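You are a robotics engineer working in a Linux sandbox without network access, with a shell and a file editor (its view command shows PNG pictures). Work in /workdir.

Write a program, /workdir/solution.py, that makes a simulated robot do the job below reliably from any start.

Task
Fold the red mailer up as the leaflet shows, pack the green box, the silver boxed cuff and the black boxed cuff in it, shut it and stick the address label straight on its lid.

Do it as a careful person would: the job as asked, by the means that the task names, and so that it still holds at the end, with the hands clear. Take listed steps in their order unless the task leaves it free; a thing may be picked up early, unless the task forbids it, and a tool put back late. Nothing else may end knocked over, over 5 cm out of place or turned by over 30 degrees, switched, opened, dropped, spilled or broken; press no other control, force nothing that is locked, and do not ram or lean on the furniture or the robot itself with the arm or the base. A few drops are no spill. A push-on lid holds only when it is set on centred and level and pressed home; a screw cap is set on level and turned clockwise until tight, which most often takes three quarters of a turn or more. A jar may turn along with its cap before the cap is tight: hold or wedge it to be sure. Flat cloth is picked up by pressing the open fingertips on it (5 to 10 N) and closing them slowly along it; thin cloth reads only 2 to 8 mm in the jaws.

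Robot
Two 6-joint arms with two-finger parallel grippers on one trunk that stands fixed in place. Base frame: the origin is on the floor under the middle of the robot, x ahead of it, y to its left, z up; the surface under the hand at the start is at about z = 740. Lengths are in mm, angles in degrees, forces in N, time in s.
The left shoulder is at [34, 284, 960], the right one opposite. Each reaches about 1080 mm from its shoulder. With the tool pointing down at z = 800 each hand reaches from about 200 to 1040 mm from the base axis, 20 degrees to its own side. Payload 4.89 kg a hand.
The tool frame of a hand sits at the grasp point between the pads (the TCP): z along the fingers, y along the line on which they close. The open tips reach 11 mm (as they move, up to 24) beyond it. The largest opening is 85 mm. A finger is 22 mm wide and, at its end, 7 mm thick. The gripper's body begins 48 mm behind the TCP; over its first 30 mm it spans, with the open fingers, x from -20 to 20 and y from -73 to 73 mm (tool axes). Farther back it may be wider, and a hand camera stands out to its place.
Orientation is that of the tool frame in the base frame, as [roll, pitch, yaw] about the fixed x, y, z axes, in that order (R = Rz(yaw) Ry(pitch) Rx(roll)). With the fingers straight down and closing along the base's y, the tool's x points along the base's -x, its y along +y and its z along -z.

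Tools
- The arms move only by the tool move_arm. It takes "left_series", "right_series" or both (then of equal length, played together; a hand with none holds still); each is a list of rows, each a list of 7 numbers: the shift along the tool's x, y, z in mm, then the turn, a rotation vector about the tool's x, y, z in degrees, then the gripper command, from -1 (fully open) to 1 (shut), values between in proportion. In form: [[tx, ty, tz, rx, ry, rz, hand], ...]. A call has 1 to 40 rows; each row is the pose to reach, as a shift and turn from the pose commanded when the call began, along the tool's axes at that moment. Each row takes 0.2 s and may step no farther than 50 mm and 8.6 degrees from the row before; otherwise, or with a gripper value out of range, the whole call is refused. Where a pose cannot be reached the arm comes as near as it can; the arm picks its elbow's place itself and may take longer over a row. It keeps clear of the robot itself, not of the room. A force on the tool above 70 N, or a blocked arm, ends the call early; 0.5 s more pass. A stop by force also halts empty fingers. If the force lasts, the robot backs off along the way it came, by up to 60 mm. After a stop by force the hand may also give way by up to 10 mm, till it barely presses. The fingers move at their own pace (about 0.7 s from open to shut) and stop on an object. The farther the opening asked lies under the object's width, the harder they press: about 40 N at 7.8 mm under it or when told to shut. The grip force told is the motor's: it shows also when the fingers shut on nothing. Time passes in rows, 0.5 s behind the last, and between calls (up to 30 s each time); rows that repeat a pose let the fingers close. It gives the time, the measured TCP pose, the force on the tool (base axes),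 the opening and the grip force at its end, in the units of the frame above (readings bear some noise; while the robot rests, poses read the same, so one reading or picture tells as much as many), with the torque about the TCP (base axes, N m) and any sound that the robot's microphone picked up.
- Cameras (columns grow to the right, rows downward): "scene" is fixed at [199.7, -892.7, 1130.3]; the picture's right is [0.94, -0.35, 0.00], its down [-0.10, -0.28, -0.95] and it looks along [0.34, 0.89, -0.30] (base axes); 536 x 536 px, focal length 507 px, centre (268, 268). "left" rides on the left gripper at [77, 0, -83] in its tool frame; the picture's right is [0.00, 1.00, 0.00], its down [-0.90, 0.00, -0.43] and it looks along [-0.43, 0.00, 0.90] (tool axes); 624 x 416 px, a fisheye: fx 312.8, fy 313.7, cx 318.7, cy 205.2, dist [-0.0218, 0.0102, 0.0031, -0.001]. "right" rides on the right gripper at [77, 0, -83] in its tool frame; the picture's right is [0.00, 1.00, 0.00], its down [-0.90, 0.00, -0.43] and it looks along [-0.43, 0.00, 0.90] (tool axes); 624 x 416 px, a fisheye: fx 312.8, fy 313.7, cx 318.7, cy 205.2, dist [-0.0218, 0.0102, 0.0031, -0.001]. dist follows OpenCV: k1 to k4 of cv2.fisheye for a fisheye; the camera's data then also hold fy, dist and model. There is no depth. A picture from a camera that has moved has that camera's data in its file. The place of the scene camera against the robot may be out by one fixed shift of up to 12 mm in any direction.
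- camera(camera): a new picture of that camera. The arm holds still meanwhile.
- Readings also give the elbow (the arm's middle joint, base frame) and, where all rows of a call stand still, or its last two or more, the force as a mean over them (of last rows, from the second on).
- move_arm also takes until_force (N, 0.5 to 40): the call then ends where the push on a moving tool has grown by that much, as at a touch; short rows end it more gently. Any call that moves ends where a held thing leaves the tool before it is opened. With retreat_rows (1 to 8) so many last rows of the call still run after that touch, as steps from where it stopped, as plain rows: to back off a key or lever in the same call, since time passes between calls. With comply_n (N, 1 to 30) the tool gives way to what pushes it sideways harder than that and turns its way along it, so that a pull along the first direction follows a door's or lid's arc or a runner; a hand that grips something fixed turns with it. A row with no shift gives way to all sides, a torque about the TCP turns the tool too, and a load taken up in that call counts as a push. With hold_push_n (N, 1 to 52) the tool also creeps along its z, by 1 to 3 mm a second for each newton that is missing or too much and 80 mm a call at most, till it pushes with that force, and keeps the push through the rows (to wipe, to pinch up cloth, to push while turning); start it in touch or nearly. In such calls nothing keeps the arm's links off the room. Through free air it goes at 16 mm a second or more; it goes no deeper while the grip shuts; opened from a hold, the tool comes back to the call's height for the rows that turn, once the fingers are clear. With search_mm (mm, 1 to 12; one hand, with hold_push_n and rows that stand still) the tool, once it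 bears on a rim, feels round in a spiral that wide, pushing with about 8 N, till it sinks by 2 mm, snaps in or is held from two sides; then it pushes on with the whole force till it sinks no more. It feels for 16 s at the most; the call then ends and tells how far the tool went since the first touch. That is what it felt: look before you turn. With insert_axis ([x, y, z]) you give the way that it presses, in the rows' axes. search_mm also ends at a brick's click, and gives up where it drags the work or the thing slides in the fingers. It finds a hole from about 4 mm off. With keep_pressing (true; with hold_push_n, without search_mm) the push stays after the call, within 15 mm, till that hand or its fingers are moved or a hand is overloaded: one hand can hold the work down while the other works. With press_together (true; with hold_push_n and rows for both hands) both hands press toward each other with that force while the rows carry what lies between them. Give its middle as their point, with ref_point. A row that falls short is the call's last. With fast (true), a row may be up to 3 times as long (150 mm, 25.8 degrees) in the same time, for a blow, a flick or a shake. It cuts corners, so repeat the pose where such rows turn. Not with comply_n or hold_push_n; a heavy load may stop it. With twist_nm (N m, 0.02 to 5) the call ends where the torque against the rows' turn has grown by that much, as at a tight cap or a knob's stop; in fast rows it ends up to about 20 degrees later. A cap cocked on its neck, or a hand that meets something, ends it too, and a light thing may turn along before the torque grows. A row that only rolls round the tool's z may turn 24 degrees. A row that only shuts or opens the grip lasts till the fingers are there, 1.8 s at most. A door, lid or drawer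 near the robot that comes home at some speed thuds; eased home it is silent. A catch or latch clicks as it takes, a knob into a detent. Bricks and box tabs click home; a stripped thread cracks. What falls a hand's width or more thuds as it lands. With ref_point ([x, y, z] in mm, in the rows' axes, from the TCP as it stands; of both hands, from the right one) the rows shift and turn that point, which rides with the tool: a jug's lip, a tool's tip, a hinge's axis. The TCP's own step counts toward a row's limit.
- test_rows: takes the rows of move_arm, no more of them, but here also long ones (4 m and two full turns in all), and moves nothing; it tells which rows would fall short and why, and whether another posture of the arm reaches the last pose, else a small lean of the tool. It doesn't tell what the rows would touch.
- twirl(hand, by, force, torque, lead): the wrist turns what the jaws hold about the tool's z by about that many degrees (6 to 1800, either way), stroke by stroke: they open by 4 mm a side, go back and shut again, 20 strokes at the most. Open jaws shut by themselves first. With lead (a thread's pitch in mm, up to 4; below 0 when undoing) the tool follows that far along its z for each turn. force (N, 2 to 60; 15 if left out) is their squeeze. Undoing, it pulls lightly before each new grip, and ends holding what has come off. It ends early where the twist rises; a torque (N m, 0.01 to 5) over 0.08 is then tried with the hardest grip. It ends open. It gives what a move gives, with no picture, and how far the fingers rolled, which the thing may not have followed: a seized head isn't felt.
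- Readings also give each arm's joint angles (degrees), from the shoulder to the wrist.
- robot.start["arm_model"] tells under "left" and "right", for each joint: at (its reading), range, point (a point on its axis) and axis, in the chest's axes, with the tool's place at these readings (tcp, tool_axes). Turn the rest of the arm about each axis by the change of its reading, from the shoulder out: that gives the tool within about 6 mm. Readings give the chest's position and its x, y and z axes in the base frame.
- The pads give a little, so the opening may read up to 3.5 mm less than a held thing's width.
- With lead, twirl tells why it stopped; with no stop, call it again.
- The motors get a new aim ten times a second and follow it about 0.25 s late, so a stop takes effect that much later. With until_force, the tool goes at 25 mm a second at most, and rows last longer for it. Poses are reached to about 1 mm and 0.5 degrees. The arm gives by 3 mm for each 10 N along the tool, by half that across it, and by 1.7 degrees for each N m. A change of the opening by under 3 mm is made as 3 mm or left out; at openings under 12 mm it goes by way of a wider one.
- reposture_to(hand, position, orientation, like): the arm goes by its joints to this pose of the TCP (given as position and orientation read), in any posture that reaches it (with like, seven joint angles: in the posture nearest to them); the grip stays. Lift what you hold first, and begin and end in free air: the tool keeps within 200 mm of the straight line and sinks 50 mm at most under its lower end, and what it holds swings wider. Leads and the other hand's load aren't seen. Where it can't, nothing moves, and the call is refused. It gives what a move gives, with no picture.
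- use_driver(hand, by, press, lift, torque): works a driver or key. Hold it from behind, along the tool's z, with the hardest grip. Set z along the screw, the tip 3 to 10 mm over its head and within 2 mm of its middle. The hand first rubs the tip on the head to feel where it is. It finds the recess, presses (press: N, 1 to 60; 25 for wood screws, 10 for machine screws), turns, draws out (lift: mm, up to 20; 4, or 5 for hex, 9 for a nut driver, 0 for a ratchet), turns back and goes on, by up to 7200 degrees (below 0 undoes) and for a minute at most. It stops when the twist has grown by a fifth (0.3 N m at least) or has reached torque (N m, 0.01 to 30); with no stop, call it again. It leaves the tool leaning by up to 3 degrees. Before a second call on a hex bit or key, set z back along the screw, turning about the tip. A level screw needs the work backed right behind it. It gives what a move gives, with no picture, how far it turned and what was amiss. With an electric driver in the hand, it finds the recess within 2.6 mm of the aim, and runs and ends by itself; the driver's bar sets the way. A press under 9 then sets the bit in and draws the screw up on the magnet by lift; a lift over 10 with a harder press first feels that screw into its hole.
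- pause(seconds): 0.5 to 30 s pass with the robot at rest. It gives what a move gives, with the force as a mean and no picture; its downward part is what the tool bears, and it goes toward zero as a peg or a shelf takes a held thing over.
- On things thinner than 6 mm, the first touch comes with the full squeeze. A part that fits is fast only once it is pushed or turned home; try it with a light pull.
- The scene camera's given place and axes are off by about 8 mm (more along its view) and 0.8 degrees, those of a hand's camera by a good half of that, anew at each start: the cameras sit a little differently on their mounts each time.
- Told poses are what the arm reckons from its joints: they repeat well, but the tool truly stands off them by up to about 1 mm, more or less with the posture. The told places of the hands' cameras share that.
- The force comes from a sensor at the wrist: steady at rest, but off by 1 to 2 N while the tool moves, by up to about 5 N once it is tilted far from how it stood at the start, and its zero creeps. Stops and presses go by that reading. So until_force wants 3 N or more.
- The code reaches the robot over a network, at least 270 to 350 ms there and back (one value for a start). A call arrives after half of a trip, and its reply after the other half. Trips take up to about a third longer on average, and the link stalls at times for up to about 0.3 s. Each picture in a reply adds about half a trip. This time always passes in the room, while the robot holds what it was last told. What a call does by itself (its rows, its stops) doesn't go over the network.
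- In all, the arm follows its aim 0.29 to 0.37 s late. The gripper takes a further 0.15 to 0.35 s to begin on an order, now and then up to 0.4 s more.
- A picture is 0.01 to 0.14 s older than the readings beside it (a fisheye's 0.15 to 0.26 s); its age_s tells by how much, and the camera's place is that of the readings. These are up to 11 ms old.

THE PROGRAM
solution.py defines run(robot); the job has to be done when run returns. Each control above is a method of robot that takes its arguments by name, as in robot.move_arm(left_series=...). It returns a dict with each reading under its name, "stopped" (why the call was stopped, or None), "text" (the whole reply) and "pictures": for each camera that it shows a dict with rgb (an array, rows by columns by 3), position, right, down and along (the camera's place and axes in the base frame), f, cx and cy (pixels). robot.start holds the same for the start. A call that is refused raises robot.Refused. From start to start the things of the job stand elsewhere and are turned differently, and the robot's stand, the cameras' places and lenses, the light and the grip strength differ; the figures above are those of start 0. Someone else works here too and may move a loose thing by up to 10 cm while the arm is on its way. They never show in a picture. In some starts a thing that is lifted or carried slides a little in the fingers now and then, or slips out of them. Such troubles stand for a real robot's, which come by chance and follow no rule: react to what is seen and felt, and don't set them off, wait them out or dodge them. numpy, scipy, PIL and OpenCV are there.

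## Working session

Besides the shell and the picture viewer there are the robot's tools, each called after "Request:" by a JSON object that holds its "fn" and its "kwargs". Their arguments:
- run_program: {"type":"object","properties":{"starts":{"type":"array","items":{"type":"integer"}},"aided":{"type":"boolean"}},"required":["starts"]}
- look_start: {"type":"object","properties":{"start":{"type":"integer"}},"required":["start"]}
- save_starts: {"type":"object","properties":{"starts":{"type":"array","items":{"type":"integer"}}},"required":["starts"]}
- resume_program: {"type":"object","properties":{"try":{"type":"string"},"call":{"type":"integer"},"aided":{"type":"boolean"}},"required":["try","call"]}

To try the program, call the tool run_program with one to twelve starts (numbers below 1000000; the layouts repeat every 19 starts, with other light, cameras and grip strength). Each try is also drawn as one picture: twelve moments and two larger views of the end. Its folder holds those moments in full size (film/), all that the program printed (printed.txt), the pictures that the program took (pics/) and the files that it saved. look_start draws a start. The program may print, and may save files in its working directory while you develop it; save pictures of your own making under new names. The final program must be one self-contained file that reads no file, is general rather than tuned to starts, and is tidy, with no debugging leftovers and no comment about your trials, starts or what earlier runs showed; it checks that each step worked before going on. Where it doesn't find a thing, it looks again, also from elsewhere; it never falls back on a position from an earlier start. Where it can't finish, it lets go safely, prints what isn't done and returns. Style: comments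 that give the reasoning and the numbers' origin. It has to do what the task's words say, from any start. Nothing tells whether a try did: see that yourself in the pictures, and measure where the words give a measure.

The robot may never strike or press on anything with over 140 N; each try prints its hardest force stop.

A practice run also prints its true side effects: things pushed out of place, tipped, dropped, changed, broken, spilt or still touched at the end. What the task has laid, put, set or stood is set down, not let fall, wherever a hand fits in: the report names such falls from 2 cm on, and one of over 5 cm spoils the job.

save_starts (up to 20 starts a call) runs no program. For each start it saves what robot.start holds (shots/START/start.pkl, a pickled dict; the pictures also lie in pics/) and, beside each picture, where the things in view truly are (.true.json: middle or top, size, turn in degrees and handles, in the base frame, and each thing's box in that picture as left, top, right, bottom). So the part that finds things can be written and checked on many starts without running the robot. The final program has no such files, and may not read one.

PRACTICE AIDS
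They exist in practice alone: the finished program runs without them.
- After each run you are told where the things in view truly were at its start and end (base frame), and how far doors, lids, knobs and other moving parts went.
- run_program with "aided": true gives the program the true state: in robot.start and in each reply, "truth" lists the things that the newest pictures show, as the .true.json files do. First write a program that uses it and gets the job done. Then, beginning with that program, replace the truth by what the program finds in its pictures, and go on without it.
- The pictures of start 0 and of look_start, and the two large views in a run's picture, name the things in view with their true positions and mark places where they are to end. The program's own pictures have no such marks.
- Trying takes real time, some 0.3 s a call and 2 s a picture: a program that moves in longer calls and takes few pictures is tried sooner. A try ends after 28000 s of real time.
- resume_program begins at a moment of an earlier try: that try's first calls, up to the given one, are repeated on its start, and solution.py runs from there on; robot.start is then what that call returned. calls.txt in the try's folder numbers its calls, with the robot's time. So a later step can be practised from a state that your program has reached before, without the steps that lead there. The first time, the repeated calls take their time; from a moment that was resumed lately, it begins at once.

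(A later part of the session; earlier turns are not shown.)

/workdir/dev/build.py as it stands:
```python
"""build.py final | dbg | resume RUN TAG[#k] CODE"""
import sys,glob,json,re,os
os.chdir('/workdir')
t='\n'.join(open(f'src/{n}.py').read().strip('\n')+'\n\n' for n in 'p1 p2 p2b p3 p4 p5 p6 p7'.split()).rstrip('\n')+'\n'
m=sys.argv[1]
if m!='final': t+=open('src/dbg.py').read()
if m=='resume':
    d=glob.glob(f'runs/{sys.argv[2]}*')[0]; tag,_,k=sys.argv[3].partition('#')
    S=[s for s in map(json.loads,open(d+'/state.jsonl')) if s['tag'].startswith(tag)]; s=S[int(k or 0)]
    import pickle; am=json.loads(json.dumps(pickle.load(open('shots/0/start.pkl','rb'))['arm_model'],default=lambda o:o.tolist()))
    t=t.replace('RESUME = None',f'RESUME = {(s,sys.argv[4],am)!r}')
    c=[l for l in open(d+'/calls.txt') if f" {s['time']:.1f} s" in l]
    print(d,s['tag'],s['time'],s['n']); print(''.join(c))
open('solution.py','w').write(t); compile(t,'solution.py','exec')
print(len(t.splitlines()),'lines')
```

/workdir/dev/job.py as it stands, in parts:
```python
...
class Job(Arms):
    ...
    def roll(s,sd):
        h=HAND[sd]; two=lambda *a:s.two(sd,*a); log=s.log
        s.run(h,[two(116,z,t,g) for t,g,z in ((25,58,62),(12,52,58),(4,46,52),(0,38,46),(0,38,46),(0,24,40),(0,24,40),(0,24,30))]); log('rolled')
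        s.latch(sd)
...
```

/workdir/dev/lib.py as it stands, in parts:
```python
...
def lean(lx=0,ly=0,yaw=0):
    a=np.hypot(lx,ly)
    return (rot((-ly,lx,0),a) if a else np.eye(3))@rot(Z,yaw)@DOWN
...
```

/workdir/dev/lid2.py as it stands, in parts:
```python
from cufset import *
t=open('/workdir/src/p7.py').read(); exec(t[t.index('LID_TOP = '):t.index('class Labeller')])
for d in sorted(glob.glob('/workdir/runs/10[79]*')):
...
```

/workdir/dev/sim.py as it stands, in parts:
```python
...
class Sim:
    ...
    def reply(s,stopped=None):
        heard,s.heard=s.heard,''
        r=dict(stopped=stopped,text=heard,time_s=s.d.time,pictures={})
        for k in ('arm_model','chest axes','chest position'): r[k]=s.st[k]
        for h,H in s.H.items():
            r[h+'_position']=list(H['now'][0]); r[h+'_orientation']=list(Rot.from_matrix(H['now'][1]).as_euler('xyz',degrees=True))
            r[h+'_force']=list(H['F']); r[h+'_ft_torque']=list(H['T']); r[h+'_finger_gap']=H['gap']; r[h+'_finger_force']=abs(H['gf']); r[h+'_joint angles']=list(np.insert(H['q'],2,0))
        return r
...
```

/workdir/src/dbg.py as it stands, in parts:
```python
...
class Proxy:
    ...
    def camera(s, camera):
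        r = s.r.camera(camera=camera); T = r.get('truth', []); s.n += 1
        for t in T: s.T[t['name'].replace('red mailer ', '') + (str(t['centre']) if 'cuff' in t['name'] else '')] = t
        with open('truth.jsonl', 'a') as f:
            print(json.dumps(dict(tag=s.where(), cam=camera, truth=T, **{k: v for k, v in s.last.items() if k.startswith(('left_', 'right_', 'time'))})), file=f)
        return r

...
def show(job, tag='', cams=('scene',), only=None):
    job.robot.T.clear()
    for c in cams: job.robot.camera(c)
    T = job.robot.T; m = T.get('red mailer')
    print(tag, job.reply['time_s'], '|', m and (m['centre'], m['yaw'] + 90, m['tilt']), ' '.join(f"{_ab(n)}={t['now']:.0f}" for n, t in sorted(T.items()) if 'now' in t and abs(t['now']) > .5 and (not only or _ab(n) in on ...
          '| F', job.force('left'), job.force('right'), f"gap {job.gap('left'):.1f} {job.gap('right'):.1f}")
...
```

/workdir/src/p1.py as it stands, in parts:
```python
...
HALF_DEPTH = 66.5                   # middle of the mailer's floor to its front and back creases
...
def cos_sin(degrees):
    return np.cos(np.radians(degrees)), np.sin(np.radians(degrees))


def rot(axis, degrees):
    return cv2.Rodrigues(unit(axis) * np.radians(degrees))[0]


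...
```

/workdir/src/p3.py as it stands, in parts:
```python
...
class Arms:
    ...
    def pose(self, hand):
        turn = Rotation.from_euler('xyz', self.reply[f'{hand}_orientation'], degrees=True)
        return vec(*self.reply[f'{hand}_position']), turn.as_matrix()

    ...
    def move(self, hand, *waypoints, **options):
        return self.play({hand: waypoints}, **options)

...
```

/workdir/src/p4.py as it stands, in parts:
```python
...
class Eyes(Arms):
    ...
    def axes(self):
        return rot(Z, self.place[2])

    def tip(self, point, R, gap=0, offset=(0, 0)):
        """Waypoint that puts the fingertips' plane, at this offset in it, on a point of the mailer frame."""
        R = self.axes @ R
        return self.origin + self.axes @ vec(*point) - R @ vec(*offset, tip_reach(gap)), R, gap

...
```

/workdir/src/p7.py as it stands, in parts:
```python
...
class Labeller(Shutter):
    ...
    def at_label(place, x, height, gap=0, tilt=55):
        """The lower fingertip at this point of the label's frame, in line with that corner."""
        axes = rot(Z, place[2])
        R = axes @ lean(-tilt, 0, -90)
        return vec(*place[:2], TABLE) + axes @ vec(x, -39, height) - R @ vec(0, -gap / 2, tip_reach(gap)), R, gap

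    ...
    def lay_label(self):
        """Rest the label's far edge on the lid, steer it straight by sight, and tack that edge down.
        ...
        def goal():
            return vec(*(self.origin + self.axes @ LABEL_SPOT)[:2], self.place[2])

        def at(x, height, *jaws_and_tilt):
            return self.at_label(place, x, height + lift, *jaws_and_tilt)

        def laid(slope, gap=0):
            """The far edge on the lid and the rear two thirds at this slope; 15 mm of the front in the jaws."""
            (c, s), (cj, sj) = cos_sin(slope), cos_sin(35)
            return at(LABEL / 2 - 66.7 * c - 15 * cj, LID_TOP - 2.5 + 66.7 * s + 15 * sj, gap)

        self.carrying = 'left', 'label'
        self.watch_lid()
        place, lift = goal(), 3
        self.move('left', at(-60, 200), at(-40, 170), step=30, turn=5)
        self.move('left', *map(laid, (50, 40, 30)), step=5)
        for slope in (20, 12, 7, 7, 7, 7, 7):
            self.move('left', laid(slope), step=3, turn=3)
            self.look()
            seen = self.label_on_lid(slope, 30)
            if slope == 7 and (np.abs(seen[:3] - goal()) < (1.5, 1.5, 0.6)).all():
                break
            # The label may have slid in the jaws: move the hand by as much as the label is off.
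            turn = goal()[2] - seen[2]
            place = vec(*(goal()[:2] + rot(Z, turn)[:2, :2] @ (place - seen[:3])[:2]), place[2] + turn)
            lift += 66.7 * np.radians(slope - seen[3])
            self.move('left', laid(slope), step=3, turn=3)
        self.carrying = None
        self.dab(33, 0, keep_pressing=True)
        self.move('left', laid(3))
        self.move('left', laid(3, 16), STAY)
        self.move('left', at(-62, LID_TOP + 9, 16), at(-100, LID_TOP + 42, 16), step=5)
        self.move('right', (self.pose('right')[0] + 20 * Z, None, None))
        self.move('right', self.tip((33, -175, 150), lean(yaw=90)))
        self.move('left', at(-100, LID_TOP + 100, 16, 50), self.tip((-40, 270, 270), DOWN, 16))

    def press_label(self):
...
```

```bash
cd /workdir && python - <<'E'
s=open('src/p7.py').read()
def sub(a,b):
    global s
    assert s.count(a)==1,a
    s=s.replace(a,b)
sub('''            return self.at_label(place, x, height + lift, *jaws_and_tilt)
''','''            position, R, gap = self.at_label(place, x, height + lift, *jaws_and_tilt)
            return position, rot(self.axes[:, 0], roll) @ R, gap
''')
sub("        place, lift = goal(), 3\n","        place, lift, roll = goal(), 3, 0\n")
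sub('''            lift += 66.7 * np.radians(slope - seen[3])
''','''            lift += 66.7 * np.radians(slope - seen[3])
            # It pivots in the pads' plane, which slopes by 35 degrees, so each turn comes with a roll.
            roll += turn * np.tan(np.radians(35))
''')
open('src/p7.py','w').write(s)
E
cat > /tmp/c.py <<'E'
def tr(tag):
    T={t['name']:t for c in ('scene','right') for t in job.robot.camera(c)['truth']}; l=T['address label']
    print(tag,l['centre'],l['yaw'],l['tilt'],'mailer',T.get('red mailer',{}).get('yaw'),job.pose('left')[0],job.reply['left_orientation'])
_l=job.label_on_lid
def lol(*a):
    s=_l(*a); print('seen',s,job.place); tr('  true'); return s
job.label_on_lid=lol
job.aim['left']=(*job.aim['left'][:2],0)
job.lay_label(); tr('laid'); job.press_label()
E
python dev/build.py resume 122_start118 lay_label "$(cat /tmp/c.py)"
```

```text
runs/122_start118 lay_label  1005.6 557
557 1005.6 s move_arm

1887 lines
```

Request:
{"fn": "resume_program", "kwargs": {"try": "122_start118", "call": 557, "aided": true}}

```text
start 118: the program ran to its end; ended at 1128 s after 82 calls; force stops 0; side effects: none; picture: runs/137_start118/film.png
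truly, at the start (base frame, mm): red mailer middle [432.0, 6.0, 741.0], turned -76.0 degrees; green box middle [434.0, 392.0, 751.0], turned -104.0 degrees; red mailer inside top [436.0, 7.0, 743.0], turned -76.0 degrees; boxed cuff middle [599.0, -200.0, 774.0], turned -14.0 degrees; boxed cuff middle [664.0, -333.0, 774.0], turned -27.0 degrees; address label middle [649.0, 400.0, 815.0], turned -108.0 degrees; label feeder middle [680.0, 390.0, 777.0], turned -108.0 degrees; red mailer right back ear middle [567.0, -106.0, 741.0], turned to 0.0 degrees (shut 90.0, open 0.0); red mailer right wall top middle [479.0, -185.0, 741.0], turned to 0.0 degrees (shut 90.0, open 0.0); red mailer right inner wall middle [489.0, -226.0, 741.0], turned to 0.0 degrees (shut 90.0, open 0.0); red mailer right outer wall middle [469.0, -143.0, 741.0], turned to -0.0 degrees (shut 90.0, open 0.0); red mailer right lid wing middle [668.0, -72.0, 742.0], turned to 0.0 degrees (shut 90.0, open 0.0); red mailer left lid wing middle [605.0, 184.0, 742.0], turned to 0.0 degrees (shut 90.0, open 0.0); red mailer left back ear middle [500.0, 167.0, 741.0], turned to 0.0 degrees (shut 90.0, open 0.0); red mailer back wall middle [535.0, 31.0, 741.0], turned to 0.0 degrees (shut 90.0, open 0.0); red mailer right front ear middle [364.0, -156.0, 742.0], turned to 0.0 degrees (shut 90.0, open 0.0)
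truly, at the end (base frame, mm): address label middle [508.0, -96.0, 820.0], turned -89.0 degrees; red mailer right wall top middle [508.0, -183.0, 820.0], turned to 93.8 degrees (shut 90.0, open 0.0); red mailer lid middle [509.0, -73.0, 818.0], turned to 91.5 degrees (shut 90.0, open 0.0); red mailer right lid wing middle [510.0, -175.0, 788.0], turned to 89.3 degrees (shut 90.0, open 0.0); red mailer right inner wall middle [508.0, -179.0, 781.0], turned to 85.6 degrees (shut 90.0, open 0.0); red mailer right outer wall middle [508.0, -186.0, 781.0], turned to 89.7 degrees (shut 90.0, open 0.0); red mailer back wall middle [574.0, -73.0, 781.0], turned to 90.6 degrees (shut 90.0, open 0.0); red mailer tuck flap middle [444.0, -73.0, 780.0], turned to 88.2 degrees (shut 90.0, open 0.0); red mailer front wall middle [441.0, -73.0, 781.0], turned to 89.4 degrees (shut 90.0, open 0.0); red mailer left wall top middle [508.0, 37.0, 820.0], turned to 92.7 degrees (shut 90.0, open 0.0); red mailer left lid wing middle [510.0, 30.0, 788.0], turned to 89.3 degrees (shut 90.0, open 0.0); red mailer left inner wall middle [508.0, 34.0, 781.0], turned to 86.8 degrees (shut 90.0, open 0.0); red mailer left outer wall middle [508.0, 41.0, 781.0], turned to 89.7 degrees (shut 90.0, open 0.0); label feeder middle [680.0, 390.0, 777.0], turned -108.0 degrees
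truly, parts that move: red mailer right back ear turns from 90 (shut) to 0 (open) degrees: 0 at the start, -78.4 to 159 on the way, 89.6 at the end; red mailer right wall top turns from 90 (shut) to 0 (open) degrees: 0 at the start, 0 to 94.8 on the way, 93.8 at the end; red mailer right inner wall turns from 90 (shut) to 0 (open) degrees: 0 at the start, 0 to 110.8 on the way, 85.6 at the end; red mailer right outer wall turns from 90 (shut) to 0 (open) degrees: -0 at the start, -0 to 90.3 on the way, 89.7 at the end; red mailer right lid wing turns from 90 (shut) to 0 (open) degrees: 0 at the start, -19.1 to 170.7 on the way, 89.3 at the end; red mailer left lid wing turns from 90 (shut) to 0 (open) degrees: 0 at the start, 0 to 168 on the way, 89.3 at the end; red mailer left back ear turns from 90 (shut) to 0 (open) degrees: 0 at the start, -39 to 163.9 on the way, 89.6 at the end; red mailer back wall turns from 90 (shut) to 0 (open) degrees: 0 at the start, 0 to 161.7 on the way, 90.6 at the end
seen [527.5 -97.6  -7.8  16.2  30.7] [508.7 -73.3  -0.2]
  true [531.0, -97.0, 839.0] -97.0 14 mailer -90.0 [ 463.9 -136.8  869.6] [124.8, 0.2, 90.2]
seen [505.6 -94.1   0.2   8.2  27.6] [508.5 -73.3  -0.1]
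  true [506.0, -93.0, 837.0] -89.0 12 mailer -90.0 [ 447.5 -144.9  863.4] [124.3, -5.4, 97.5]
seen [507.5 -97.1   0.1   6.4  27.1] [508.4 -73.4  -0.1]
  true [508.0, -96.0, 836.0] -89.0 11 mailer -90.0 [ 449.2 -147.9  862.1] [124.6, -5.0, 97.5]
laid [507.0, -96.0, 820.0] -89.0 2 mailer -90.0 [ 469.1  197.4 1034. ] [-179.8, -0.3, 180.0]
seen [507.  -97.4   0.5  -0.9  -2.1] [507.9 -73.2  -0.1]
  true [508.0, -96.0, 820.0] -89.0 2 mailer None [ 469.2  197.3 1033.8] [180.0, -0.3, 179.9]
end 1126.6 calls 82
```

```bash
cd /workdir && sed -n 578,600p runs/123_start129/calls.txt | tr '\n' ';'; echo; grep -n -A9 "== lay_label" runs/124_start129/log.txt | cut -c1-150; python dev/build.py resume 119_start206 lay_label "$(cat /tmp/c.py)"
```

```text
578 1028.3 s camera;579 1030.3 s move_arm;580 1033.2 s move_arm;581 1035.2 s move_arm;582 1037.1 s move_arm;583 1041.7 s move_arm;584 1044.0 s move_arm;585 1046.8 s move_arm;586 1050.2 s move_arm;587 1050.5 s camera;588 1051.0 s camera;589 1051.4 s camera;590 1053.0 s move_arm;591 1057.2 s move_arm;592 1061.3 s move_arm;593 1063.1 s move_arm;594 1063.4 s camera;595 1063.8 s camera;596 1064.3 s camera;597 1066.1 s camera;598 1068.1 s move_arm;599 1069.8 s move_arm;600 1070.2 s camera;
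485:== lay_label  t=1008.5 call=558
486-  t=1011.9 label/lay_label/watch_lid r n=12 p=[ 542.9 -140.3  978.7] F=[ 0.2 -0.7 -0.9] gap=0.0    
487-LOOK t=1011.9 place=[508.4 -78.4   1.1] err=[0.4 0.6 0.1] tilt=0 agree=0.79 seen:  | true: bw=91 fw=89 liw=86 llw=91 low=90 lwt=93 l=91 riw=85 rlw
488-  t=1014.7 label/lay_label/watch_lid r n=1 p=[ 542.9 -140.6  978.8] F=[ 0.1 -0.9 -0.3] gap=0.0    
489-  t=1018.9 label/lay_label l n=16 p=[ 449.5 -143.2  927.3] F=[-2.1 -2.2  0.5] gap=0.3    
490-  t=1023.0 label/lay_label l n=16 p=[ 469.9 -142.8  878.7] F=[-1.4 -1.5  0.5] gap=0.3    
491-  t=1024.8 label/lay_label l n=4 p=[ 464.6 -142.9  868.3] F=[-1.6 -1.8  0.8] gap=0.3    
492-LOOK t=1024.8 place=[508.3 -78.6   0.9] err=[ 0.3  0.4 -0.1] tilt=0 agree=0.79 seen:  | true: bw=91 fw=89 liw=86 llw=91 low=90 lwt=93 l=91 riw=85 
493-LABEL t=1024.8 label_on_lid [ 510.8 -105.5   -2.7   15.7   19.5] true [('address label', [514.0, -107.0, 843.0], -92.0)]
494-  t=1028.4 label/lay_label l n=2 p=[ 465.4 -142.3  873.3] F=[-1.5 -2.4  0.3] gap=0.3    
runs/119_start206 lay_label  1080.3 568
568 1080.3 s move_arm

1887 lines
```

Request:
{"fn": "resume_program", "kwargs": {"try": "119_start206", "call": 568, "aided": true}}

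```text
start 206: the program ran to its end; ended at 1211 s after 82 calls; force stops 0; side effects: none; picture: runs/138_start206/film.png
truly, at the start (base frame, mm): red mailer middle [520.0, 25.0, 741.0], turned -84.0 degrees; green box middle [539.0, 394.0, 751.0], turned -62.0 degrees; red mailer inside top [524.0, 25.0, 743.0], turned -84.0 degrees; boxed cuff middle [827.0, -272.0, 774.0], turned 99.0 degrees; boxed cuff middle [610.0, -350.0, 774.0], turned -69.0 degrees; address label middle [749.0, 339.0, 815.0], turned -126.0 degrees; label feeder middle [776.0, 319.0, 777.0], turned -126.0 degrees; red mailer left inner wall middle [493.0, 261.0, 741.0], turned to 0.0 degrees (shut 90.0, open 0.0); red mailer right wall top middle [541.0, -170.0, 741.0], turned to 0.0 degrees (shut 90.0, open 0.0); red mailer right outer wall middle [536.0, -127.0, 741.0], turned to -0.0 degrees (shut 90.0, open 0.0); red mailer right inner wall middle [546.0, -212.0, 741.0], turned to 0.0 degrees (shut 90.0, open 0.0); red mailer left wall top middle [498.0, 219.0, 741.0], turned to 0.0 degrees (shut 90.0, open 0.0); red mailer left back ear middle [608.0, 176.0, 741.0], turned to 0.0 degrees (shut 90.0, open 0.0); red mailer right front ear middle [431.0, -126.0, 741.0], turned to -0.0 degrees (shut 90.0, open 0.0); red mailer left lid wing middle [714.0, 179.0, 741.0], turned to 0.0 degrees (shut 90.0, open 0.0); red mailer right back ear middle [639.0, -103.0, 741.0], turned to 0.0 degrees (shut 90.0, open 0.0)
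truly, at the end (base frame, mm): address label middle [509.0, -101.0, 820.0], turned -89.0 degrees; red mailer right wall top middle [509.0, -187.0, 820.0], turned to 93.7 degrees (shut 90.0, open 0.0); red mailer lid middle [509.0, -77.0, 818.0], turned to 91.5 degrees (shut 90.0, open 0.0); red mailer right lid wing middle [511.0, -179.0, 788.0], turned to 89.3 degrees (shut 90.0, open 0.0); red mailer right inner wall middle [509.0, -183.0, 781.0], turned to 85.8 degrees (shut 90.0, open 0.0); red mailer right outer wall middle [509.0, -190.0, 781.0], turned to 89.7 degrees (shut 90.0, open 0.0); red mailer back wall middle [574.0, -76.0, 781.0], turned to 90.6 degrees (shut 90.0, open 0.0); red mailer tuck flap middle [444.0, -77.0, 780.0], turned to 88.2 degrees (shut 90.0, open 0.0); red mailer front wall middle [441.0, -78.0, 781.0], turned to 89.4 degrees (shut 90.0, open 0.0); red mailer left wall top middle [506.0, 34.0, 820.0], turned to 92.8 degrees (shut 90.0, open 0.0); red mailer left lid wing middle [508.0, 26.0, 788.0], turned to 89.3 degrees (shut 90.0, open 0.0); red mailer left inner wall middle [506.0, 30.0, 781.0], turned to 86.6 degrees (shut 90.0, open 0.0); red mailer left outer wall middle [506.0, 37.0, 781.0], turned to 89.7 degrees (shut 90.0, open 0.0); label feeder middle [776.0, 319.0, 777.0], turned -126.0 degrees
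truly, parts that move: red mailer left inner wall turns from 90 (shut) to 0 (open) degrees: 0 at the start, 0 to 100.2 on the way, 86.6 at the end; red mailer right wall top turns from 90 (shut) to 0 (open) degrees: 0 at the start, 0 to 94.6 on the way, 93.7 at the end; red mailer right outer wall turns from 90 (shut) to 0 (open) degrees: -0 at the start, -0 to 90.3 on the way, 89.7 at the end; red mailer right inner wall turns from 90 (shut) to 0 (open) degrees: 0 at the start, 0 to 110.9 on the way, 85.8 at the end; red mailer left wall top turns from 90 (shut) to 0 (open) degrees: 0 at the start, 0 to 98.7 on the way, 92.8 at the end; red mailer left back ear turns from 90 (shut) to 0 (open) degrees: 0 at the start, -78.8 to 164.9 on the way, 89.6 at the end; red mailer right front ear turns from 90 (shut) to 0 (open) degrees: -0 at the start, -78.8 to 165.7 on the way, 89.6 at the end; red mailer left lid wing turns from 90 (shut) to 0 (open) degrees: 0 at the start, 0 to 168.1 on the way, 89.3 at the end
seen [ 518.7 -100.8   -4.7   12.3   16.4] [508.2 -76.5   0.7]
  true [522.0, -102.0, 842.0] -94.0 17 mailer -89.0 [ 464.5 -139.4  867.7] [124.9, 0.0, 90.9]
seen [505.4 -99.    1.   15.   18.8] [507.9 -76.4   0.7]
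  true [507.0, -99.0, 841.0] -88.0 19 mailer None [ 456.  -144.4  867.5] [124.3, -4.0, 96.1]
seen [ 509.5 -100.5    0.9    6.8   21.1] [508.  -76.4   0.7]
  true [510.0, -101.0, 837.0] -89.0 12 mailer -89.0 [ 457.7 -145.7  858.1] [124.3, -4.0, 96.1]
laid [509.0, -101.0, 820.0] -89.0 2 mailer -89.0 [ 462.7  192.1 1036.7] [179.5, 0.3, -179.0]
seen [ 508.7 -100.5    1.1   -1.2   -1.6] [508.2 -76.3   0.8]
  true [509.0, -101.0, 820.0] -89.0 2 mailer None [ 462.9  192.  1036.8] [179.5, 0.3, -179.0]
end 1208.7 calls 82
```

```bash
cd /workdir && python dev/build.py resume 124_start129 lay_label "$(cat /tmp/c.py)"
```

```text
runs/124_start129 lay_label  1008.5 558
558 1008.5 s move_arm

1887 lines
```

Request:
{"fn": "resume_program", "kwargs": {"try": "123_start129", "call": 585, "aided": true}}

```text
start 129: the program ran to its end; ended at 1176 s after 90 calls; force stops 0; side effects: none; picture: runs/139_start129/film.png
truly, at the start (base frame, mm): red mailer middle [425.0, 14.0, 741.0], turned -80.0 degrees; green box middle [415.0, 380.0, 751.0], turned -72.0 degrees; red mailer inside top [429.0, 15.0, 743.0], turned -80.0 degrees; boxed cuff middle [689.0, -419.0, 774.0], turned 96.0 degrees; boxed cuff middle [712.0, -228.0, 774.0], turned -119.0 degrees; address label middle [648.0, 276.0, 815.0], turned -69.0 degrees; label feeder middle [679.0, 288.0, 777.0], turned -69.0 degrees; red mailer left lid wing middle [609.0, 181.0, 741.0], turned to 0.0 degrees (shut 90.0, open 0.0); red mailer left back ear middle [503.0, 171.0, 741.0], turned to 0.0 degrees (shut 90.0, open 0.0); red mailer lid middle [632.0, 52.0, 741.0], turned to -0.0 degrees (shut 90.0, open 0.0); red mailer tuck flap middle [732.0, 70.0, 741.0], turned to -0.0 degrees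 (shut 90.0, open 0.0); red mailer back wall middle [530.0, 33.0, 741.0], turned to -0.0 degrees (shut 90.0, open 0.0); red mailer right inner wall middle [468.0, -220.0, 741.0], turned to 0.0 degrees (shut 90.0, open 0.0); red mailer left outer wall middle [398.0, 164.0, 741.0], turned to -0.0 degrees (shut 90.0, open 0.0); red mailer left wall top middle [390.0, 207.0, 741.0], turned to 0.0 degrees (shut 90.0, open 0.0); red mailer left inner wall middle [383.0, 248.0, 741.0], turned to 0.0 degrees (shut 90.0, open 0.0)
truly, at the end (base frame, mm): address label middle [508.0, -102.0, 820.0], turned -90.0 degrees; red mailer right wall top middle [508.0, -188.0, 820.0], turned to 94.3 degrees (shut 90.0, open 0.0); red mailer lid middle [508.0, -78.0, 818.0], turned to 91.5 degrees (shut 90.0, open 0.0); red mailer right lid wing middle [510.0, -180.0, 788.0], turned to 89.3 degrees (shut 90.0, open 0.0); red mailer right inner wall middle [508.0, -184.0, 781.0], turned to 85.1 degrees (shut 90.0, open 0.0); red mailer right outer wall middle [508.0, -191.0, 781.0], turned to 89.7 degrees (shut 90.0, open 0.0); red mailer back wall middle [574.0, -78.0, 781.0], turned to 90.6 degrees (shut 90.0, open 0.0); red mailer tuck flap middle [444.0, -78.0, 780.0], turned to 88.2 degrees (shut 90.0, open 0.0); red mailer front wall middle [441.0, -78.0, 781.0], turned to 89.4 degrees (shut 90.0, open 0.0); red mailer left wall top middle [507.0, 32.0, 820.0], turned to 92.3 degrees (shut 90.0, open 0.0); red mailer left lid wing middle [509.0, 23.0, 788.0], turned to 91.4 degrees (shut 90.0, open 0.0); red mailer left inner wall middle [507.0, 29.0, 781.0], turned to 87.2 degrees (shut 90.0, open 0.0); red mailer left outer wall middle [507.0, 36.0, 781.0], turned to 89.7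 degrees (shut 90.0, open 0.0); label feeder middle [679.0, 288.0, 777.0], turned -69.0 degrees
truly, parts that move: red mailer left lid wing turns from 90 (shut) to 0 (open) degrees: 0 at the start, -0.2 to 169.4 on the way, 91.4 at the end; red mailer left back ear turns from 90 (shut) to 0 (open) degrees: 0 at the start, -39 to 163.9 on the way, 89.6 at the end; red mailer lid turns from 90 (shut) to 0 (open) degrees: -0 at the start, -58.9 to 91.5 on the way, 91.5 at the end; red mailer tuck flap turns from 90 (shut) to 0 (open) degrees: -0 at the start, -0 to 115.9 on the way, 88.2 at the end; red mailer back wall turns from 90 (shut) to 0 (open) degrees: -0 at the start, -0 to 161.6 on the way, 90.6 at the end; red mailer right inner wall turns from 90 (shut) to 0 (open) degrees: 0 at the start, 0 to 110.7 on the way, 85.1 at the end; red mailer left outer wall turns from 90 (shut) to 0 (open) degrees: -0 at the start, -0 to 90.3 on the way, 89.7 at the end; red mailer left wall top turns from 90 (shut) to 0 (open) degrees: 0 at the start, 0 to 98.6 on the way, 92.3 at the end
seen [ 515.3 -105.3   -9.4   13.3   15.7] [507.4 -77.    0.1]
  true [520.0, -107.0, 844.0] -98.0 19 mailer -90.0 [ 463.2 -140.6  868.6] [124.9, 0.3, 90.2]
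seen [503.6 -98.5   1.7  17.3  19.8] [507.4 -77.    0.2]
  true [506.0, -99.0, 842.0] -87.0 21 mailer None [ 459.2 -144.7  866.9] [123.8, -6.3, 99.8]
seen [ 509.6 -101.7   -0.2    6.4   18.7] [507.6 -77.    0.2]
  true [510.0, -103.0, 836.0] -90.0 11 mailer None [ 460.7 -146.1  855. ] [124.2, -5.4, 98.1]
seen [ 507.9 -100.8    0.1    7.7   22.4] [507.5 -77.    0.2]
  true [509.0, -102.0, 837.0] -89.0 12 mailer None [ 459.6 -145.8  856.1] [124.2, -5.4, 98.6]
laid [507.0, -102.0, 820.0] -90.0 2 mailer None [ 467.2  193.8 1033.9] [-179.4, 0.1, -180.0]
seen [ 507.3 -100.9    0.2   -1.4   -1.5] [508.  -76.8   0.2]
  true [508.0, -102.0, 820.0] -90.0 2 mailer None [ 467.1  193.7 1033.6] [-179.6, 0.1, 179.9]
end 1174.0 calls 90
```

```bash
cd /workdir; python dev/build.py final; cp -r src src_bak_139; for s in 124 130 132 134; do echo "-- $s"; cat runs/123_start$s/printed.txt; done; grep -l "too great\|overload\|70 N\|blocked" runs/1[0-2]*/log.txt | head -30; grep -h "^!!" runs/119_*/log.txt runs/122_*/log.txt runs/124_*/log.txt | cut -c1-200; grep -n "latch" runs/124_start135/log.txt | cut -c1-170
```

```text
1780 lines
-- 124
fold_side: stopped in row 7 (left hand): the force on the tool passed its limit at 70 N (the readings are from after the stop); the commanded pose is now the measured one
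The mailer is folded, packed, shut and labelled.
-- 130
fold_side: stopped in row 7 (left hand): the force on the tool passed its limit at 70 N (the readings are from after the stop); the commanded pose is now the measured one
The mailer is folded, packed, shut and labelled.
-- 132
raise_front: stopped in row 37 (right hand): the force on the tool passed its limit at 70 N (the readings are from after the stop); the commanded pose is now the measured one
raise_front: creases out of place: {'front': 61}
The mailer is folded, packed, shut and labelled.
-- 134
fold_wing: creases out of place: {'left wing': 69}
The mailer is folded, packed, shut and labelled.
runs/107_start86/log.txt
runs/109_start108/log.txt
runs/119_start102/log.txt
runs/119_start107/log.txt
runs/119_start255/log.txt
runs/122_start123/log.txt
!! raise_front(): stopped in row 36 (right hand): the force on the tool passed its limit at 70 N (the readings are from after the stop); the commanded pose is now the measured one
!! raise_front(): stopped in row 36 (right hand): the force on the tool passed its limit at 70 N (the readings are from after the stop); the commanded pose is now the measured one
!! raise_front(): stopped in row 37 (right hand): the force on the tool passed its limit at 70 N (the readings are from after the stop); the commanded pose is now the measured one
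!! raise_front(): stopped in row 37 (right hand): the force on the tool passed its limit at 70 N (the readings are from after the stop); the commanded pose is now the measured one
244:== latch -1 t=517.7 call=295
245:  t=520.6 fold_tray/fold_side/latch r n=10 p=[ 502.8 -284.3  798.1] F=[-0.7 -0.1 -0.7] gap=14.7    
246:  t=521.9 fold_tray/fold_side/latch r n=7 p=[ 502.8 -284.4  788.9] F=[-0.5  1.   1.6] gap=14.4  stopped in row 4 (right hand): the held thing left the tool;  
247:  t=523.9 fold_tray/fold_side/latch r n=5 p=[ 502.9 -284.9  775.5] F=[-2.4 -1.3 13.5] gap=14.4    
248:  t=525.4 fold_tray/fold_side/latch r n=1 p=[ 502.8 -286.7  775.3] F=[-4.2 -5.8 11.3] gap=9.3    
249:  t=529.5 fold_tray/fold_side/latch r n=14 p=[ 503.8 -285.3  772.8] F=[-10.5  -4.1  45.9] gap=14.4 {'hold_push_n': 45}  CLICK 
250:  t=530.6 fold_tray/fold_side/latch r n=1 p=[ 500.2 -285.1  791.7] F=[ 0.2 -0.4  0.3] gap=14.4    
251:  t=532.2 fold_tray/fold_side/latch r n=1 p=[ 500.9 -285.7  792.4] F=[ 0.2 -0.4  0.4] gap=24.3    
252:  t=533.5 fold_tray/fold_side/latch/rise r n=2 p=[ 500.3 -285.4  870.4] F=[-0.6 -0.5  0.9] gap=24.3    
253:  t=534.6 fold_tray/fold_side/latch/release_lid l n=1 p=[ 578.4 -154.4  999.8] F=[ 0.8 -1.   7.8] gap=2.7    
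254:  t=537.0 fold_tray/fold_side/latch/release_lid l n=2 p=[ 578.5 -154.2  999.7] F=[-0.1  0.6  0.5] gap=60.3    
255:  t=541.1 fold_tray/fold_side/latch/release_lid l n=16 p=[ 522.8   55.2 1087.6] F=[ 0.2 -0.2  0. ] gap=0.0    
292:== latch 1 t=604.1 call=346
293:  t=607.1 fold_tray/fold_side/latch l n=10 p=[499.3 -65.8 796.6] F=[ 1.1 -8.4 -5.1] gap=16.8    
294:  t=610.0 fold_tray/fold_side/latch l n=7 p=[500.6 -66.9 778.8] F=[ 0.1 -8.6 17.5] gap=18.9    
295:  t=611.3 fold_tray/fold_side/latch l n=1 p=[500.5 -63.3 776.4] F=[ 0.4  0.5 13.3] gap=9.3    
296:  t=615.3 fold_tray/fold_side/latch l n=14 p=[500.5 -65.1 772.1] F=[-5.4  4.2 44.4] gap=14.4 {'hold_push_n': 45}  CLICK 
297:  t=616.5 fold_tray/fold_side/latch l n=1 p=[497.3 -62.2 788.6] F=[ 0.  -0.2  0.2] gap=14.4    
298:  t=618.1 fold_tray/fold_side/latch l n=1 p=[497.7 -62.5 788.1] F=[-0.2  0.  -0.3] gap=24.3    
299:  t=619.8 fold_tray/fold_side/latch/rise l n=3 p=[497.7 -62.6 869.9] F=[-0.5  0.2 -0.2] gap=24.3    
300:  t=620.9 fold_tray/fold_side/latch/release_lid r n=1 p=[ 579.  -175.6 1004.6] F=[0.2 0.7 3.4] gap=2.7    
301:  t=623.0 fold_tray/fold_side/latch/release_lid r n=2 p=[ 579.  -175.7 1003.4] F=[ 0.3 -0.9  1. ] gap=60.0    
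302:  t=626.9 fold_tray/fold_side/latch/release_lid r n=15 p=[ 532.  -402.8 1090.1] F=[-0.2 -0.2  1.2] gap=0.0    
```

```bash
cd /workdir && for r in 119_start102 119_start107 119_start255 122_start123; do echo "-- $r"; grep -B3 -A6 "^!! raise_front" runs/$r/log.txt | cut -c1-190; done; grep -h "raise_front l n=40" runs/119_*/log.txt runs/122_*/log.txt | cut -c1-130
```

```text
-- 119_start102
  t=277.6 fold_tray/raise_front l n=4 p=[388.8  25.6 828.1] F=[-2.9  2.9  0.1] gap=50.1    
  t=285.2 fold_tray/raise_front l n=33 p=[ 389.1 -116.2  813.5] F=[-3.5 -0.1 -1.1] gap=0.0    
  t=293.3 fold_tray/raise_front l n=40 p=[ 445.1 -114.9  812.3] F=[-3.9  1.6  1.5] gap=0.0  stopped in row 36 (right hand): the force on the tool passed  
!! raise_front(): stopped in row 36 (right hand): the force on the tool passed its limit at 70 N (the readings are from after the stop); the commanded pose is now the measured one
  t=295.2 fold_tray/withdraw l n=5 p=[ 408.6 -107.8  859.6] F=[-1.4  1.1 -0.9] gap=0.0    
  t=297.4 fold_tray/withdraw/rise l n=6 p=[ 408.4 -108.  1065. ] F=[-2.5  1.  -0.9] gap=0.0    
  t=299.4 fold_tray/withdraw r n=5 p=[ 526.4 -230.5  839.2] F=[-0.9 -0.5  0.4] gap=0.0    
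  t=301.6 fold_tray/withdraw/rise r n=6 p=[ 526.1 -230.7 1065.6] F=[-0.5 -0.4  0.2] gap=0.0    
  t=305.8 fold_tray/inspect/hover l n=16 p=[478.8  -1.4 964.2] F=[1.2 0.5 0.6] gap=0.0    
  t=305.8 fold_tray/inspect/hover r n=16 p=[ 482.9 -351.7  964.6] F=[ 0.1 -0.5  0.3] gap=0.0    
-- 119_start107
  t=281.0 fold_tray/raise_front l n=4 p=[390.   25.7 828.3] F=[ 0.4 -1.7 -0.5] gap=50.0    
  t=288.6 fold_tray/raise_front l n=33 p=[ 390.9 -116.2  812.3] F=[-2.9 -1.1 -1.4] gap=0.0    
  t=296.7 fold_tray/raise_front l n=40 p=[ 444.3 -114.1  812.9] F=[-3.3 -1.   1.9] gap=0.0  stopped in row 36 (right hand): the force on the tool passed  
!! raise_front(): stopped in row 36 (right hand): the force on the tool passed its limit at 70 N (the readings are from after the stop); the commanded pose is now the measured one
  t=299.7 fold_tray/withdraw l n=4 p=[ 408.6 -106.5  860.1] F=[-0.8 -1.4 -0.1] gap=0.0    
  t=301.9 fold_tray/withdraw/rise l n=6 p=[ 407.8 -107.  1064.6] F=[-0.9 -1.5  0.3] gap=0.0    
  t=303.9 fold_tray/withdraw r n=5 p=[ 525.2 -230.8  838.8] F=[0.  0.3 0.3] gap=0.0    
  t=306.1 fold_tray/withdraw/rise r n=6 p=[ 525.1 -230.9 1065.4] F=[-0.1 -0.3  0.1] gap=0.0    
  t=310.3 fold_tray/inspect/hover l n=16 p=[479.4  -1.  964.7] F=[-0.4 -0.2  0.3] gap=0.0    
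  t=310.3 fold_tray/inspect/hover r n=16 p=[ 481.5 -351.6  964.6] F=[0.  0.1 0.5] gap=0.0    
-- 119_start255
  t=280.3 fold_tray/raise_front l n=4 p=[388.6  30.7 827.7] F=[ 0.6 -2.1  0.1] gap=50.1    
  t=287.9 fold_tray/raise_front l n=33 p=[ 389.5 -110.9  812.8] F=[-2.  -0.2 -2.4] gap=0.0    
  t=296.3 fold_tray/raise_front l n=40 p=[ 444.7 -108.   811.5] F=[-1.9 -0.1  1.9] gap=0.0  stopped in row 37 (right hand): the force on the tool passed  
!! raise_front(): stopped in row 37 (right hand): the force on the tool passed its limit at 70 N (the readings are from after the stop); the commanded pose is now the measured one
  t=298.1 fold_tray/withdraw l n=4 p=[ 410.  -100.1  858.6] F=[-0.1 -0.1 -0.7] gap=0.0    
  t=300.4 fold_tray/withdraw/rise l n=6 p=[ 410.  -100.6 1064. ] F=[ 0.  -0.1 -0.7] gap=0.0    
  t=302.4 fold_tray/withdraw r n=5 p=[ 523.8 -226.4  839.3] F=[-0.2  1.   0.3] gap=0.0    
  t=304.6 fold_tray/withdraw/rise r n=6 p=[ 523.6 -226.8 1064.8] F=[-1.2  0.6  0.8] gap=0.0    
  t=308.8 fold_tray/inspect/hover l n=16 p=[480.2   2.9 963. ] F=[ 0.1 -0.1 -0.5] gap=0.0    
  t=308.8 fold_tray/inspect/hover r n=16 p=[ 481.1 -347.1  963.9] F=[-0.1  0.9  1.7] gap=0.0    
-- 122_start123
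  t=294.6 fold_tray/raise_front l n=33 p=[ 389.  -112.5  812.9] F=[-1.9 -1.   0.9] gap=0.0    
  t=296.7 fold_tray/raise_front/press r n=6 p=[ 534.  -221.8  767.7] F=[-1.8  1.8 19.3] gap=0.0 {'hold_push_n': 20, 'keep_pressing': True}   
  t=304.9 fold_tray/raise_front l n=40 p=[ 445.1 -109.4  811.4] F=[-2.6 -1.8  3.5] gap=0.0  stopped in row 37 (right hand): the force on the tool passed  
!! raise_front(): stopped in row 37 (right hand): the force on the tool passed its limit at 70 N (the readings are from after the stop); the commanded pose is now the measured one
  t=306.8 fold_tray/withdraw l n=5 p=[ 408.8 -102.3  859.8] F=[ 0.3 -2.2  1.2] gap=0.0    
  t=308.9 fold_tray/withdraw/rise l n=6 p=[ 408.7 -102.  1066.1] F=[-0.5 -2.9  1.4] gap=0.0    
  t=310.8 fold_tray/withdraw r n=5 p=[ 524.4 -228.9  834.3] F=[-0.1  0.8 -0.1] gap=0.0    
  t=312.9 fold_tray/withdraw/rise r n=6 p=[ 524.8 -228.7 1065.4] F=[ 0.2  0.5 -0.6] gap=0.0    
  t=316.9 fold_tray/inspect/hover l n=16 p=[480.5   0.7 965.5] F=[-0.5 -1.1  0.6] gap=0.0    
  t=316.9 fold_tray/inspect/hover r n=16 p=[ 480.5 -348.   964.7] F=[ 0.6 -0.2  0.1] gap=0.0    
  t=293.3 fold_tray/raise_front l n=40 p=[ 445.1 -114.9  812.3] F=[-3.9  1.6  1.5] gap=0.0  stopped in row 36 (right hand): the fo
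  t=336.2 fold_tray/raise_front l n=40 p=[ 467.9 -108.1  806.3] F=[-4.7  0.9  3.2] gap=0.0    
  t=296.7 fold_tray/raise_front l n=40 p=[ 444.3 -114.1  812.9] F=[-3.3 -1.   1.9] gap=0.0  stopped in row 36 (right hand): the fo
  t=341.1 fold_tray/raise_front l n=40 p=[ 465.9 -106.5  806.6] F=[-2.6 -2.6  3.5] gap=0.0    
  t=309.9 fold_tray/raise_front l n=40 p=[ 468.3 -109.8  806.9] F=[-2.9 -1.6  2.4] gap=0.0    
  t=306.0 fold_tray/raise_front l n=40 p=[ 453.4 -109.6  806.5] F=[-1.1 -0.8  3.3] gap=0.0    
  t=299.6 fold_tray/raise_front l n=40 p=[ 464.8 -112.6  807.4] F=[-1.6 -1.6  1.2] gap=0.0    
  t=327.2 fold_tray/raise_front l n=40 p=[ 454.1 -109.6  806.5] F=[-1.8  1.1  0.4] gap=0.0    
  t=279.3 fold_tray/raise_front l n=40 p=[ 453.  -113.8  806.8] F=[-2.5  1.7  2.6] gap=0.0    
  t=328.4 fold_tray/raise_front l n=40 p=[ 450.8 -111.1  807.8] F=[-3.2  1.4  3.1] gap=0.0    
  t=288.0 fold_tray/raise_front l n=40 p=[ 453.6 -110.   806.3] F=[-2.  1.  4.] gap=0.0    
  t=306.5 fold_tray/raise_front l n=40 p=[ 451.4 -112.9  806.9] F=[-0.2  0.3  3.8] gap=0.0    
  t=296.3 fold_tray/raise_front l n=40 p=[ 444.7 -108.   811.5] F=[-1.9 -0.1  1.9] gap=0.0  stopped in row 37 (right hand): the fo
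  t=340.8 fold_tray/raise_front l n=40 p=[ 467.2 -103.5  806.4] F=[-2.3  1.1  2.5] gap=0.0    
  t=282.8 fold_tray/raise_front l n=40 p=[ 452.2 -110.9  806. ] F=[-3.3  2.5  3. ] gap=0.0    
  t=307.7 fold_tray/raise_front l n=40 p=[ 454.6 -107.6  807. ] F=[-1.9  2.2  2.9] gap=0.0    
  t=331.5 fold_tray/raise_front l n=40 p=[ 452.1 -111.5  806.7] F=[-0.9  0.9  2.3] gap=0.0    
  t=293.5 fold_tray/raise_front l n=40 p=[ 476.5 -112.   806.8] F=[-1.6 -0.4  1.5] gap=0.0    
  t=306.8 fold_tray/raise_front l n=40 p=[ 454.1 -110.3  806.7] F=[-2.8 -0.5  4.1] gap=0.0    
  t=278.9 fold_tray/raise_front l n=40 p=[ 453.1 -111.9  807.1] F=[-3.   2.1  1.2] gap=0.0    
  t=288.1 fold_tray/raise_front l n=40 p=[ 451.7 -110.7  806.6] F=[-1.4 -0.4  2.9] gap=0.0    
  t=281.0 fold_tray/raise_front l n=40 p=[ 451.7 -106.8  807.2] F=[-2.3  0.7  2.5] gap=0.0    
  t=339.1 fold_tray/raise_front l n=40 p=[ 458.  -110.8  806.4] F=[-2.7 -0.3  3.7] gap=0.0    
  t=330.2 fold_tray/raise_front l n=40 p=[ 452.4 -110.4  805.6] F=[-1.7 -1.   3. ] gap=0.0    
  t=311.6 fold_tray/raise_front l n=40 p=[ 451.3 -112.   806.8] F=[-1.8  1.6  3.8] gap=0.0    
  t=324.3 fold_tray/raise_front l n=40 p=[ 450.  -108.5  806.7] F=[-2.8 -2.7  2.5] gap=0.0    
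  t=304.9 fold_tray/raise_front l n=40 p=[ 445.1 -109.4  811.4] F=[-2.6 -1.8  3.5] gap=0.0  stopped in row 37 (right hand): the fo
  t=348.6 fold_tray/raise_front l n=40 p=[ 479.1 -104.7  806.3] F=[-3.1 -1.8  4.5] gap=0.0    
```

```bash
cd /workdir && grep -n "296.7 s\|304.9 s" runs/122_start123/calls.txt; grep "LOOK" runs/122_start123/log.txt | awk -F't=' '{split($2,a," "); if (a[1]>225 && a[1]<300) print}' | cut -c1-150; cat > /tmp/c.py <<'E'
job.place=PLACE
def push(wall, radius=62):
    c, s = cos_sin(wall)
    R = lean(-np.interp(wall, (100, 170), (42, 25)), np.interp(wall, (90, 150), (0, 15)), -90)
    return job.tip((-HALF_DEPTH - radius * c - 1.5 * s, 60, 1.5 + radius * s - 1.5 * c), R, 0, (0, 7))
job.aim['left']=(*job.aim['left'][:2],0)
print(push(70)[0], job.pose('left')[0])
job.move('left', *map(push, np.arange(71.5, 111, 1.5)))
for w in np.arange(112,136,3):
    job.move('left', push(w-1.5), push(w))
    show(job, f'{w}', ('scene',)+(('left','right') if w in (121,127) else ()), only=['fw','lfe','rfe','row','low']); print('    R',job.pose('right')[0])
E
sed -i 's/PLACE$/vec(501.5,-175.5,0.5)/' /tmp/c.py; python dev/build.py resume 122_start123 raise_front "$(cat /tmp/c.py)"; grep '"raise_front' runs/122_start123/state.jsonl | head -1 | cut -c1-200
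```

```text
188:188 296.7 s move_arm
189:189 304.9 s move_arm
LOOK t=231.9 place=[ 500.3 -174.    -0.1] err=[ 0.3  0.  -0.1] tilt=0 agree=0.83 seen:  | true: lbe=-30 rbe=-30 rlw=-2
LOOK t=237.5 place=[ 500.3 -173.6   -0.1] err=[ 0.3  0.4 -0.1] tilt=0 agree=0.83 seen:  | true: bw=81 l=-27
LOOK t=244.8 place=[ 500.4 -173.6   -0. ] err=[ 0.4  0.4 -0. ] tilt=0 agree=0.80 seen:  | true: bw=81
LOOK t=270.7 place=[ 500.5 -173.6   -0.1] err=[ 0.5  0.4 -0.1] tilt=0 agree=0.78 seen:  | true: bw=81 lfe=18 l=-27 rbe=-30 rlw=-2
runs/122_start123 raise_front  231.9 152
149 231.9 s move_arm

1887 lines
{"tag": "raise_front ", "time": 231.9, "n": 152, "place": [500.2882878695032, -173.96086809363115, -0.1332872081084708], "angles": {"front": 0.0, "back": 81.07479149181914, "lid": -26.019871978945243,
```

```bash
cd /workdir && sed -i 's/vec(501.5,-175.5,0.5)/vec(500.5,-173.6,-0.1)/' /tmp/c.py; python dev/build.py resume 122_start123 raise_front "$(cat /tmp/c.py)" | tail -1
```

```text
1887 lines
```

Request:
{"fn": "resume_program", "kwargs": {"try": "122_start123", "call": 188, "aided": true}}

```text
start 123: the program ran to its end; ended at 319 s after 21 calls; force stops 0; side effects: po mailer is still touched; po mailer front is still touched; picture: runs/140_start123/film.png
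truly, at the start (base frame, mm): red mailer middle [384.0, -27.0, 741.0], turned -95.0 degrees; green box middle [304.0, 323.0, 751.0], turned -159.0 degrees; red mailer inside top [388.0, -28.0, 743.0], turned -95.0 degrees; boxed cuff middle [571.0, -386.0, 774.0], turned 15.0 degrees; boxed cuff middle [318.0, -380.0, 774.0], turned -151.0 degrees; address label middle [547.0, 261.0, 815.0], turned -72.0 degrees; label feeder middle [579.0, 270.0, 777.0], turned -72.0 degrees; red mailer left back ear middle [501.0, 103.0, 741.0], turned to 0.0 degrees (shut 90.0, open 0.0); red mailer left lid wing middle [606.0, 85.0, 741.0], turned to 0.0 degrees (shut 90.0, open 0.0); red mailer left wall top middle [402.0, 168.0, 741.0], turned to 0.0 degrees (shut 90.0, open 0.0); red mailer left inner wall middle [405.0, 210.0, 741.0], turned to 0.0 degrees (shut 90.0, open 0.0); red mailer left outer wall middle [398.0, 125.0, 741.0], turned to -0.0 degrees (shut 90.0, open 0.0); red mailer right lid wing middle [582.0, -178.0, 741.0], turned to 0.0 degrees (shut 90.0, open 0.0); red mailer back wall middle [490.0, -37.0, 741.0], turned to -0.0 degrees (shut 90.0, open 0.0); red mailer lid middle [593.0, -47.0, 741.0], turned to -0.0 degrees (shut 90.0, open 0.0); red mailer left front ear middle [292.0, 122.0, 741.0], turned to -0.0 degrees (shut 90.0, open 0.0)
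truly, at the end (base frame, mm): red mailer middle [502.0, -173.0, 741.0], turned -91.0 degrees; green box middle [304.0, 323.0, 751.0], turned -159.0 degrees; boxed cuff middle [690.0, -629.0, 774.0], turned 0.0 degrees; boxed cuff middle [540.0, -630.0, 774.0], turned -180.0 degrees; red mailer back wall middle [574.0, -174.0, 781.0], turned to 80.8 degrees (shut 90.0, open 0.0); red mailer front wall middle [461.0, -173.0, 771.0], turned to 131.3 degrees (shut 90.0, open 0.0); red mailer left front ear middle [462.0, -33.0, 770.0], turned to 0.2 degrees (shut 90.0, open 0.0); red mailer right back ear middle [588.0, -310.0, 777.0], turned to -30.8 degrees (shut 90.0, open 0.0); red mailer right outer wall middle [500.0, -326.0, 742.0], turned to 0.0 degrees (shut 90.0, open 0.0); red mailer right front ear middle [459.0, -313.0, 770.0], turned to 0.0 degrees (shut 90.0, open 0.0); red mailer left outer wall middle [503.0, -20.0, 741.0], turned to -0.0 degrees (shut 90.0, open 0.0); red mailer lid middle [619.0, -174.0, 872.0], turned to -27.4 degrees (shut 90.0, open 0.0); red mailer right wall top middle [500.0, -369.0, 742.0], turned to -0.0 degrees (shut 90.0, open 0.0); red mailer left wall top middle [503.0, 23.0, 742.0], turned to 0.1 degrees (shut 90.0, open 0.0); red mailer left back ear middle [591.0, -38.0, 777.0], turned to -30.4 degrees (shut 90.0, open 0.0); red mailer right lid wing middle [619.0, -306.0, 871.0], turned to -2.2 degrees (shut 90.0, open 0.0)
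truly, parts that move: red mailer left back ear turns from 90 (shut) to 0 (open) degrees: 0 at the start, -39.2 to 0 on the way, -30.4 at the end; red mailer left lid wing turns from 90 (shut) to 0 (open) degrees: 0 at the start, 0 to 0 on the way, 0 at the end; red mailer left wall top turns from 90 (shut) to 0 (open) degrees: 0 at the start, 0 to 0.1 on the way, 0.1 at the end; red mailer left inner wall turns from 90 (shut) to 0 (open) degrees: 0 at the start, 0 to 0 on the way, 0 at the end; red mailer left outer wall turns from 90 (shut) to 0 (open) degrees: -0 at the start, -0.1 to -0 on the way, -0 at the end; red mailer right lid wing turns from 90 (shut) to 0 (open) degrees: 0 at the start, -18.8 to 80.2 on the way, -2.2 at the end; red mailer back wall turns from 90 (shut) to 0 (open) degrees: -0 at the start, -0 to 161.8 on the way, 80.8 at the end; red mailer lid turns from 90 (shut) to 0 (open) degrees: -0 at the start, -59.3 to 0.1 on the way, -27.4 at the end
[ 390.1 -113.4  812.6] [ 389.4 -112.7  812.9]
112 304.3 | ([501.0, -173.0, 741.0], -1.0, 0) fw=109 lfe=4 | F [-2.4 -3.8  3.2] [-1.5  1.6 19.3] gap 0.0 0.0
    R [ 534.1 -222.1  767.6]
115 306.1 | ([501.0, -173.0, 741.0], -1.0, 0) fw=111 lfe=4 | F [-2.6 -3.   4.7] [-1.3  1.7 19. ] gap 0.0 0.0
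    R [ 534.1 -222.1  767.6]
118 307.8 | ([501.0, -173.0, 742.0], -1.0, 0) fw=115 lfe=3 | F [-2.6 -2.1  4.3] [-1.9  1.3 19.8] gap 0.0 0.0
    R [ 534.2 -222.1  767.6]
121 309.6 | ([502.0, -173.0, 741.0], -1.0, 0) fw=118 lfe=2 | F [-3.7 -3.6  4.8] [-1.4  1.3 19.8] gap 0.0 0.0
    R [ 534.2 -222.1  767.6]
124 312.2 | ([502.0, -173.0, 741.0], -1.0, 0) fw=121 lfe=1 | F [-2.2 -1.5  4. ] [-1.3  1.3 19.3] gap 0.0 0.0
    R [ 534.2 -222.1  767.6]
127 314.0 | ([502.0, -173.0, 741.0], -1.0, 0) fw=124 lfe=1 | F [-2.1 -2.2  5.4] [-1.5  1.2 19.5] gap 0.0 0.0
    R [ 534.2 -222.1  767.6]
130 316.7 | ([502.0, -173.0, 741.0], -1.0, 0) fw=128 lfe=1 | F [-3.1 -2.9  3.7] [-1.3  1.4 19.3] gap 0.0 0.0
    R [ 534.2 -222.1  767.6]
133 318.4 | ([502.0, -173.0, 741.0], -1.0, 0) fw=131 | F [-2.9 -2.7  3.4] [-1.1  0.9 19.2] gap 0.0 0.0
    R [ 534.2 -222.1  767.6]
end 318.4 calls 21
```

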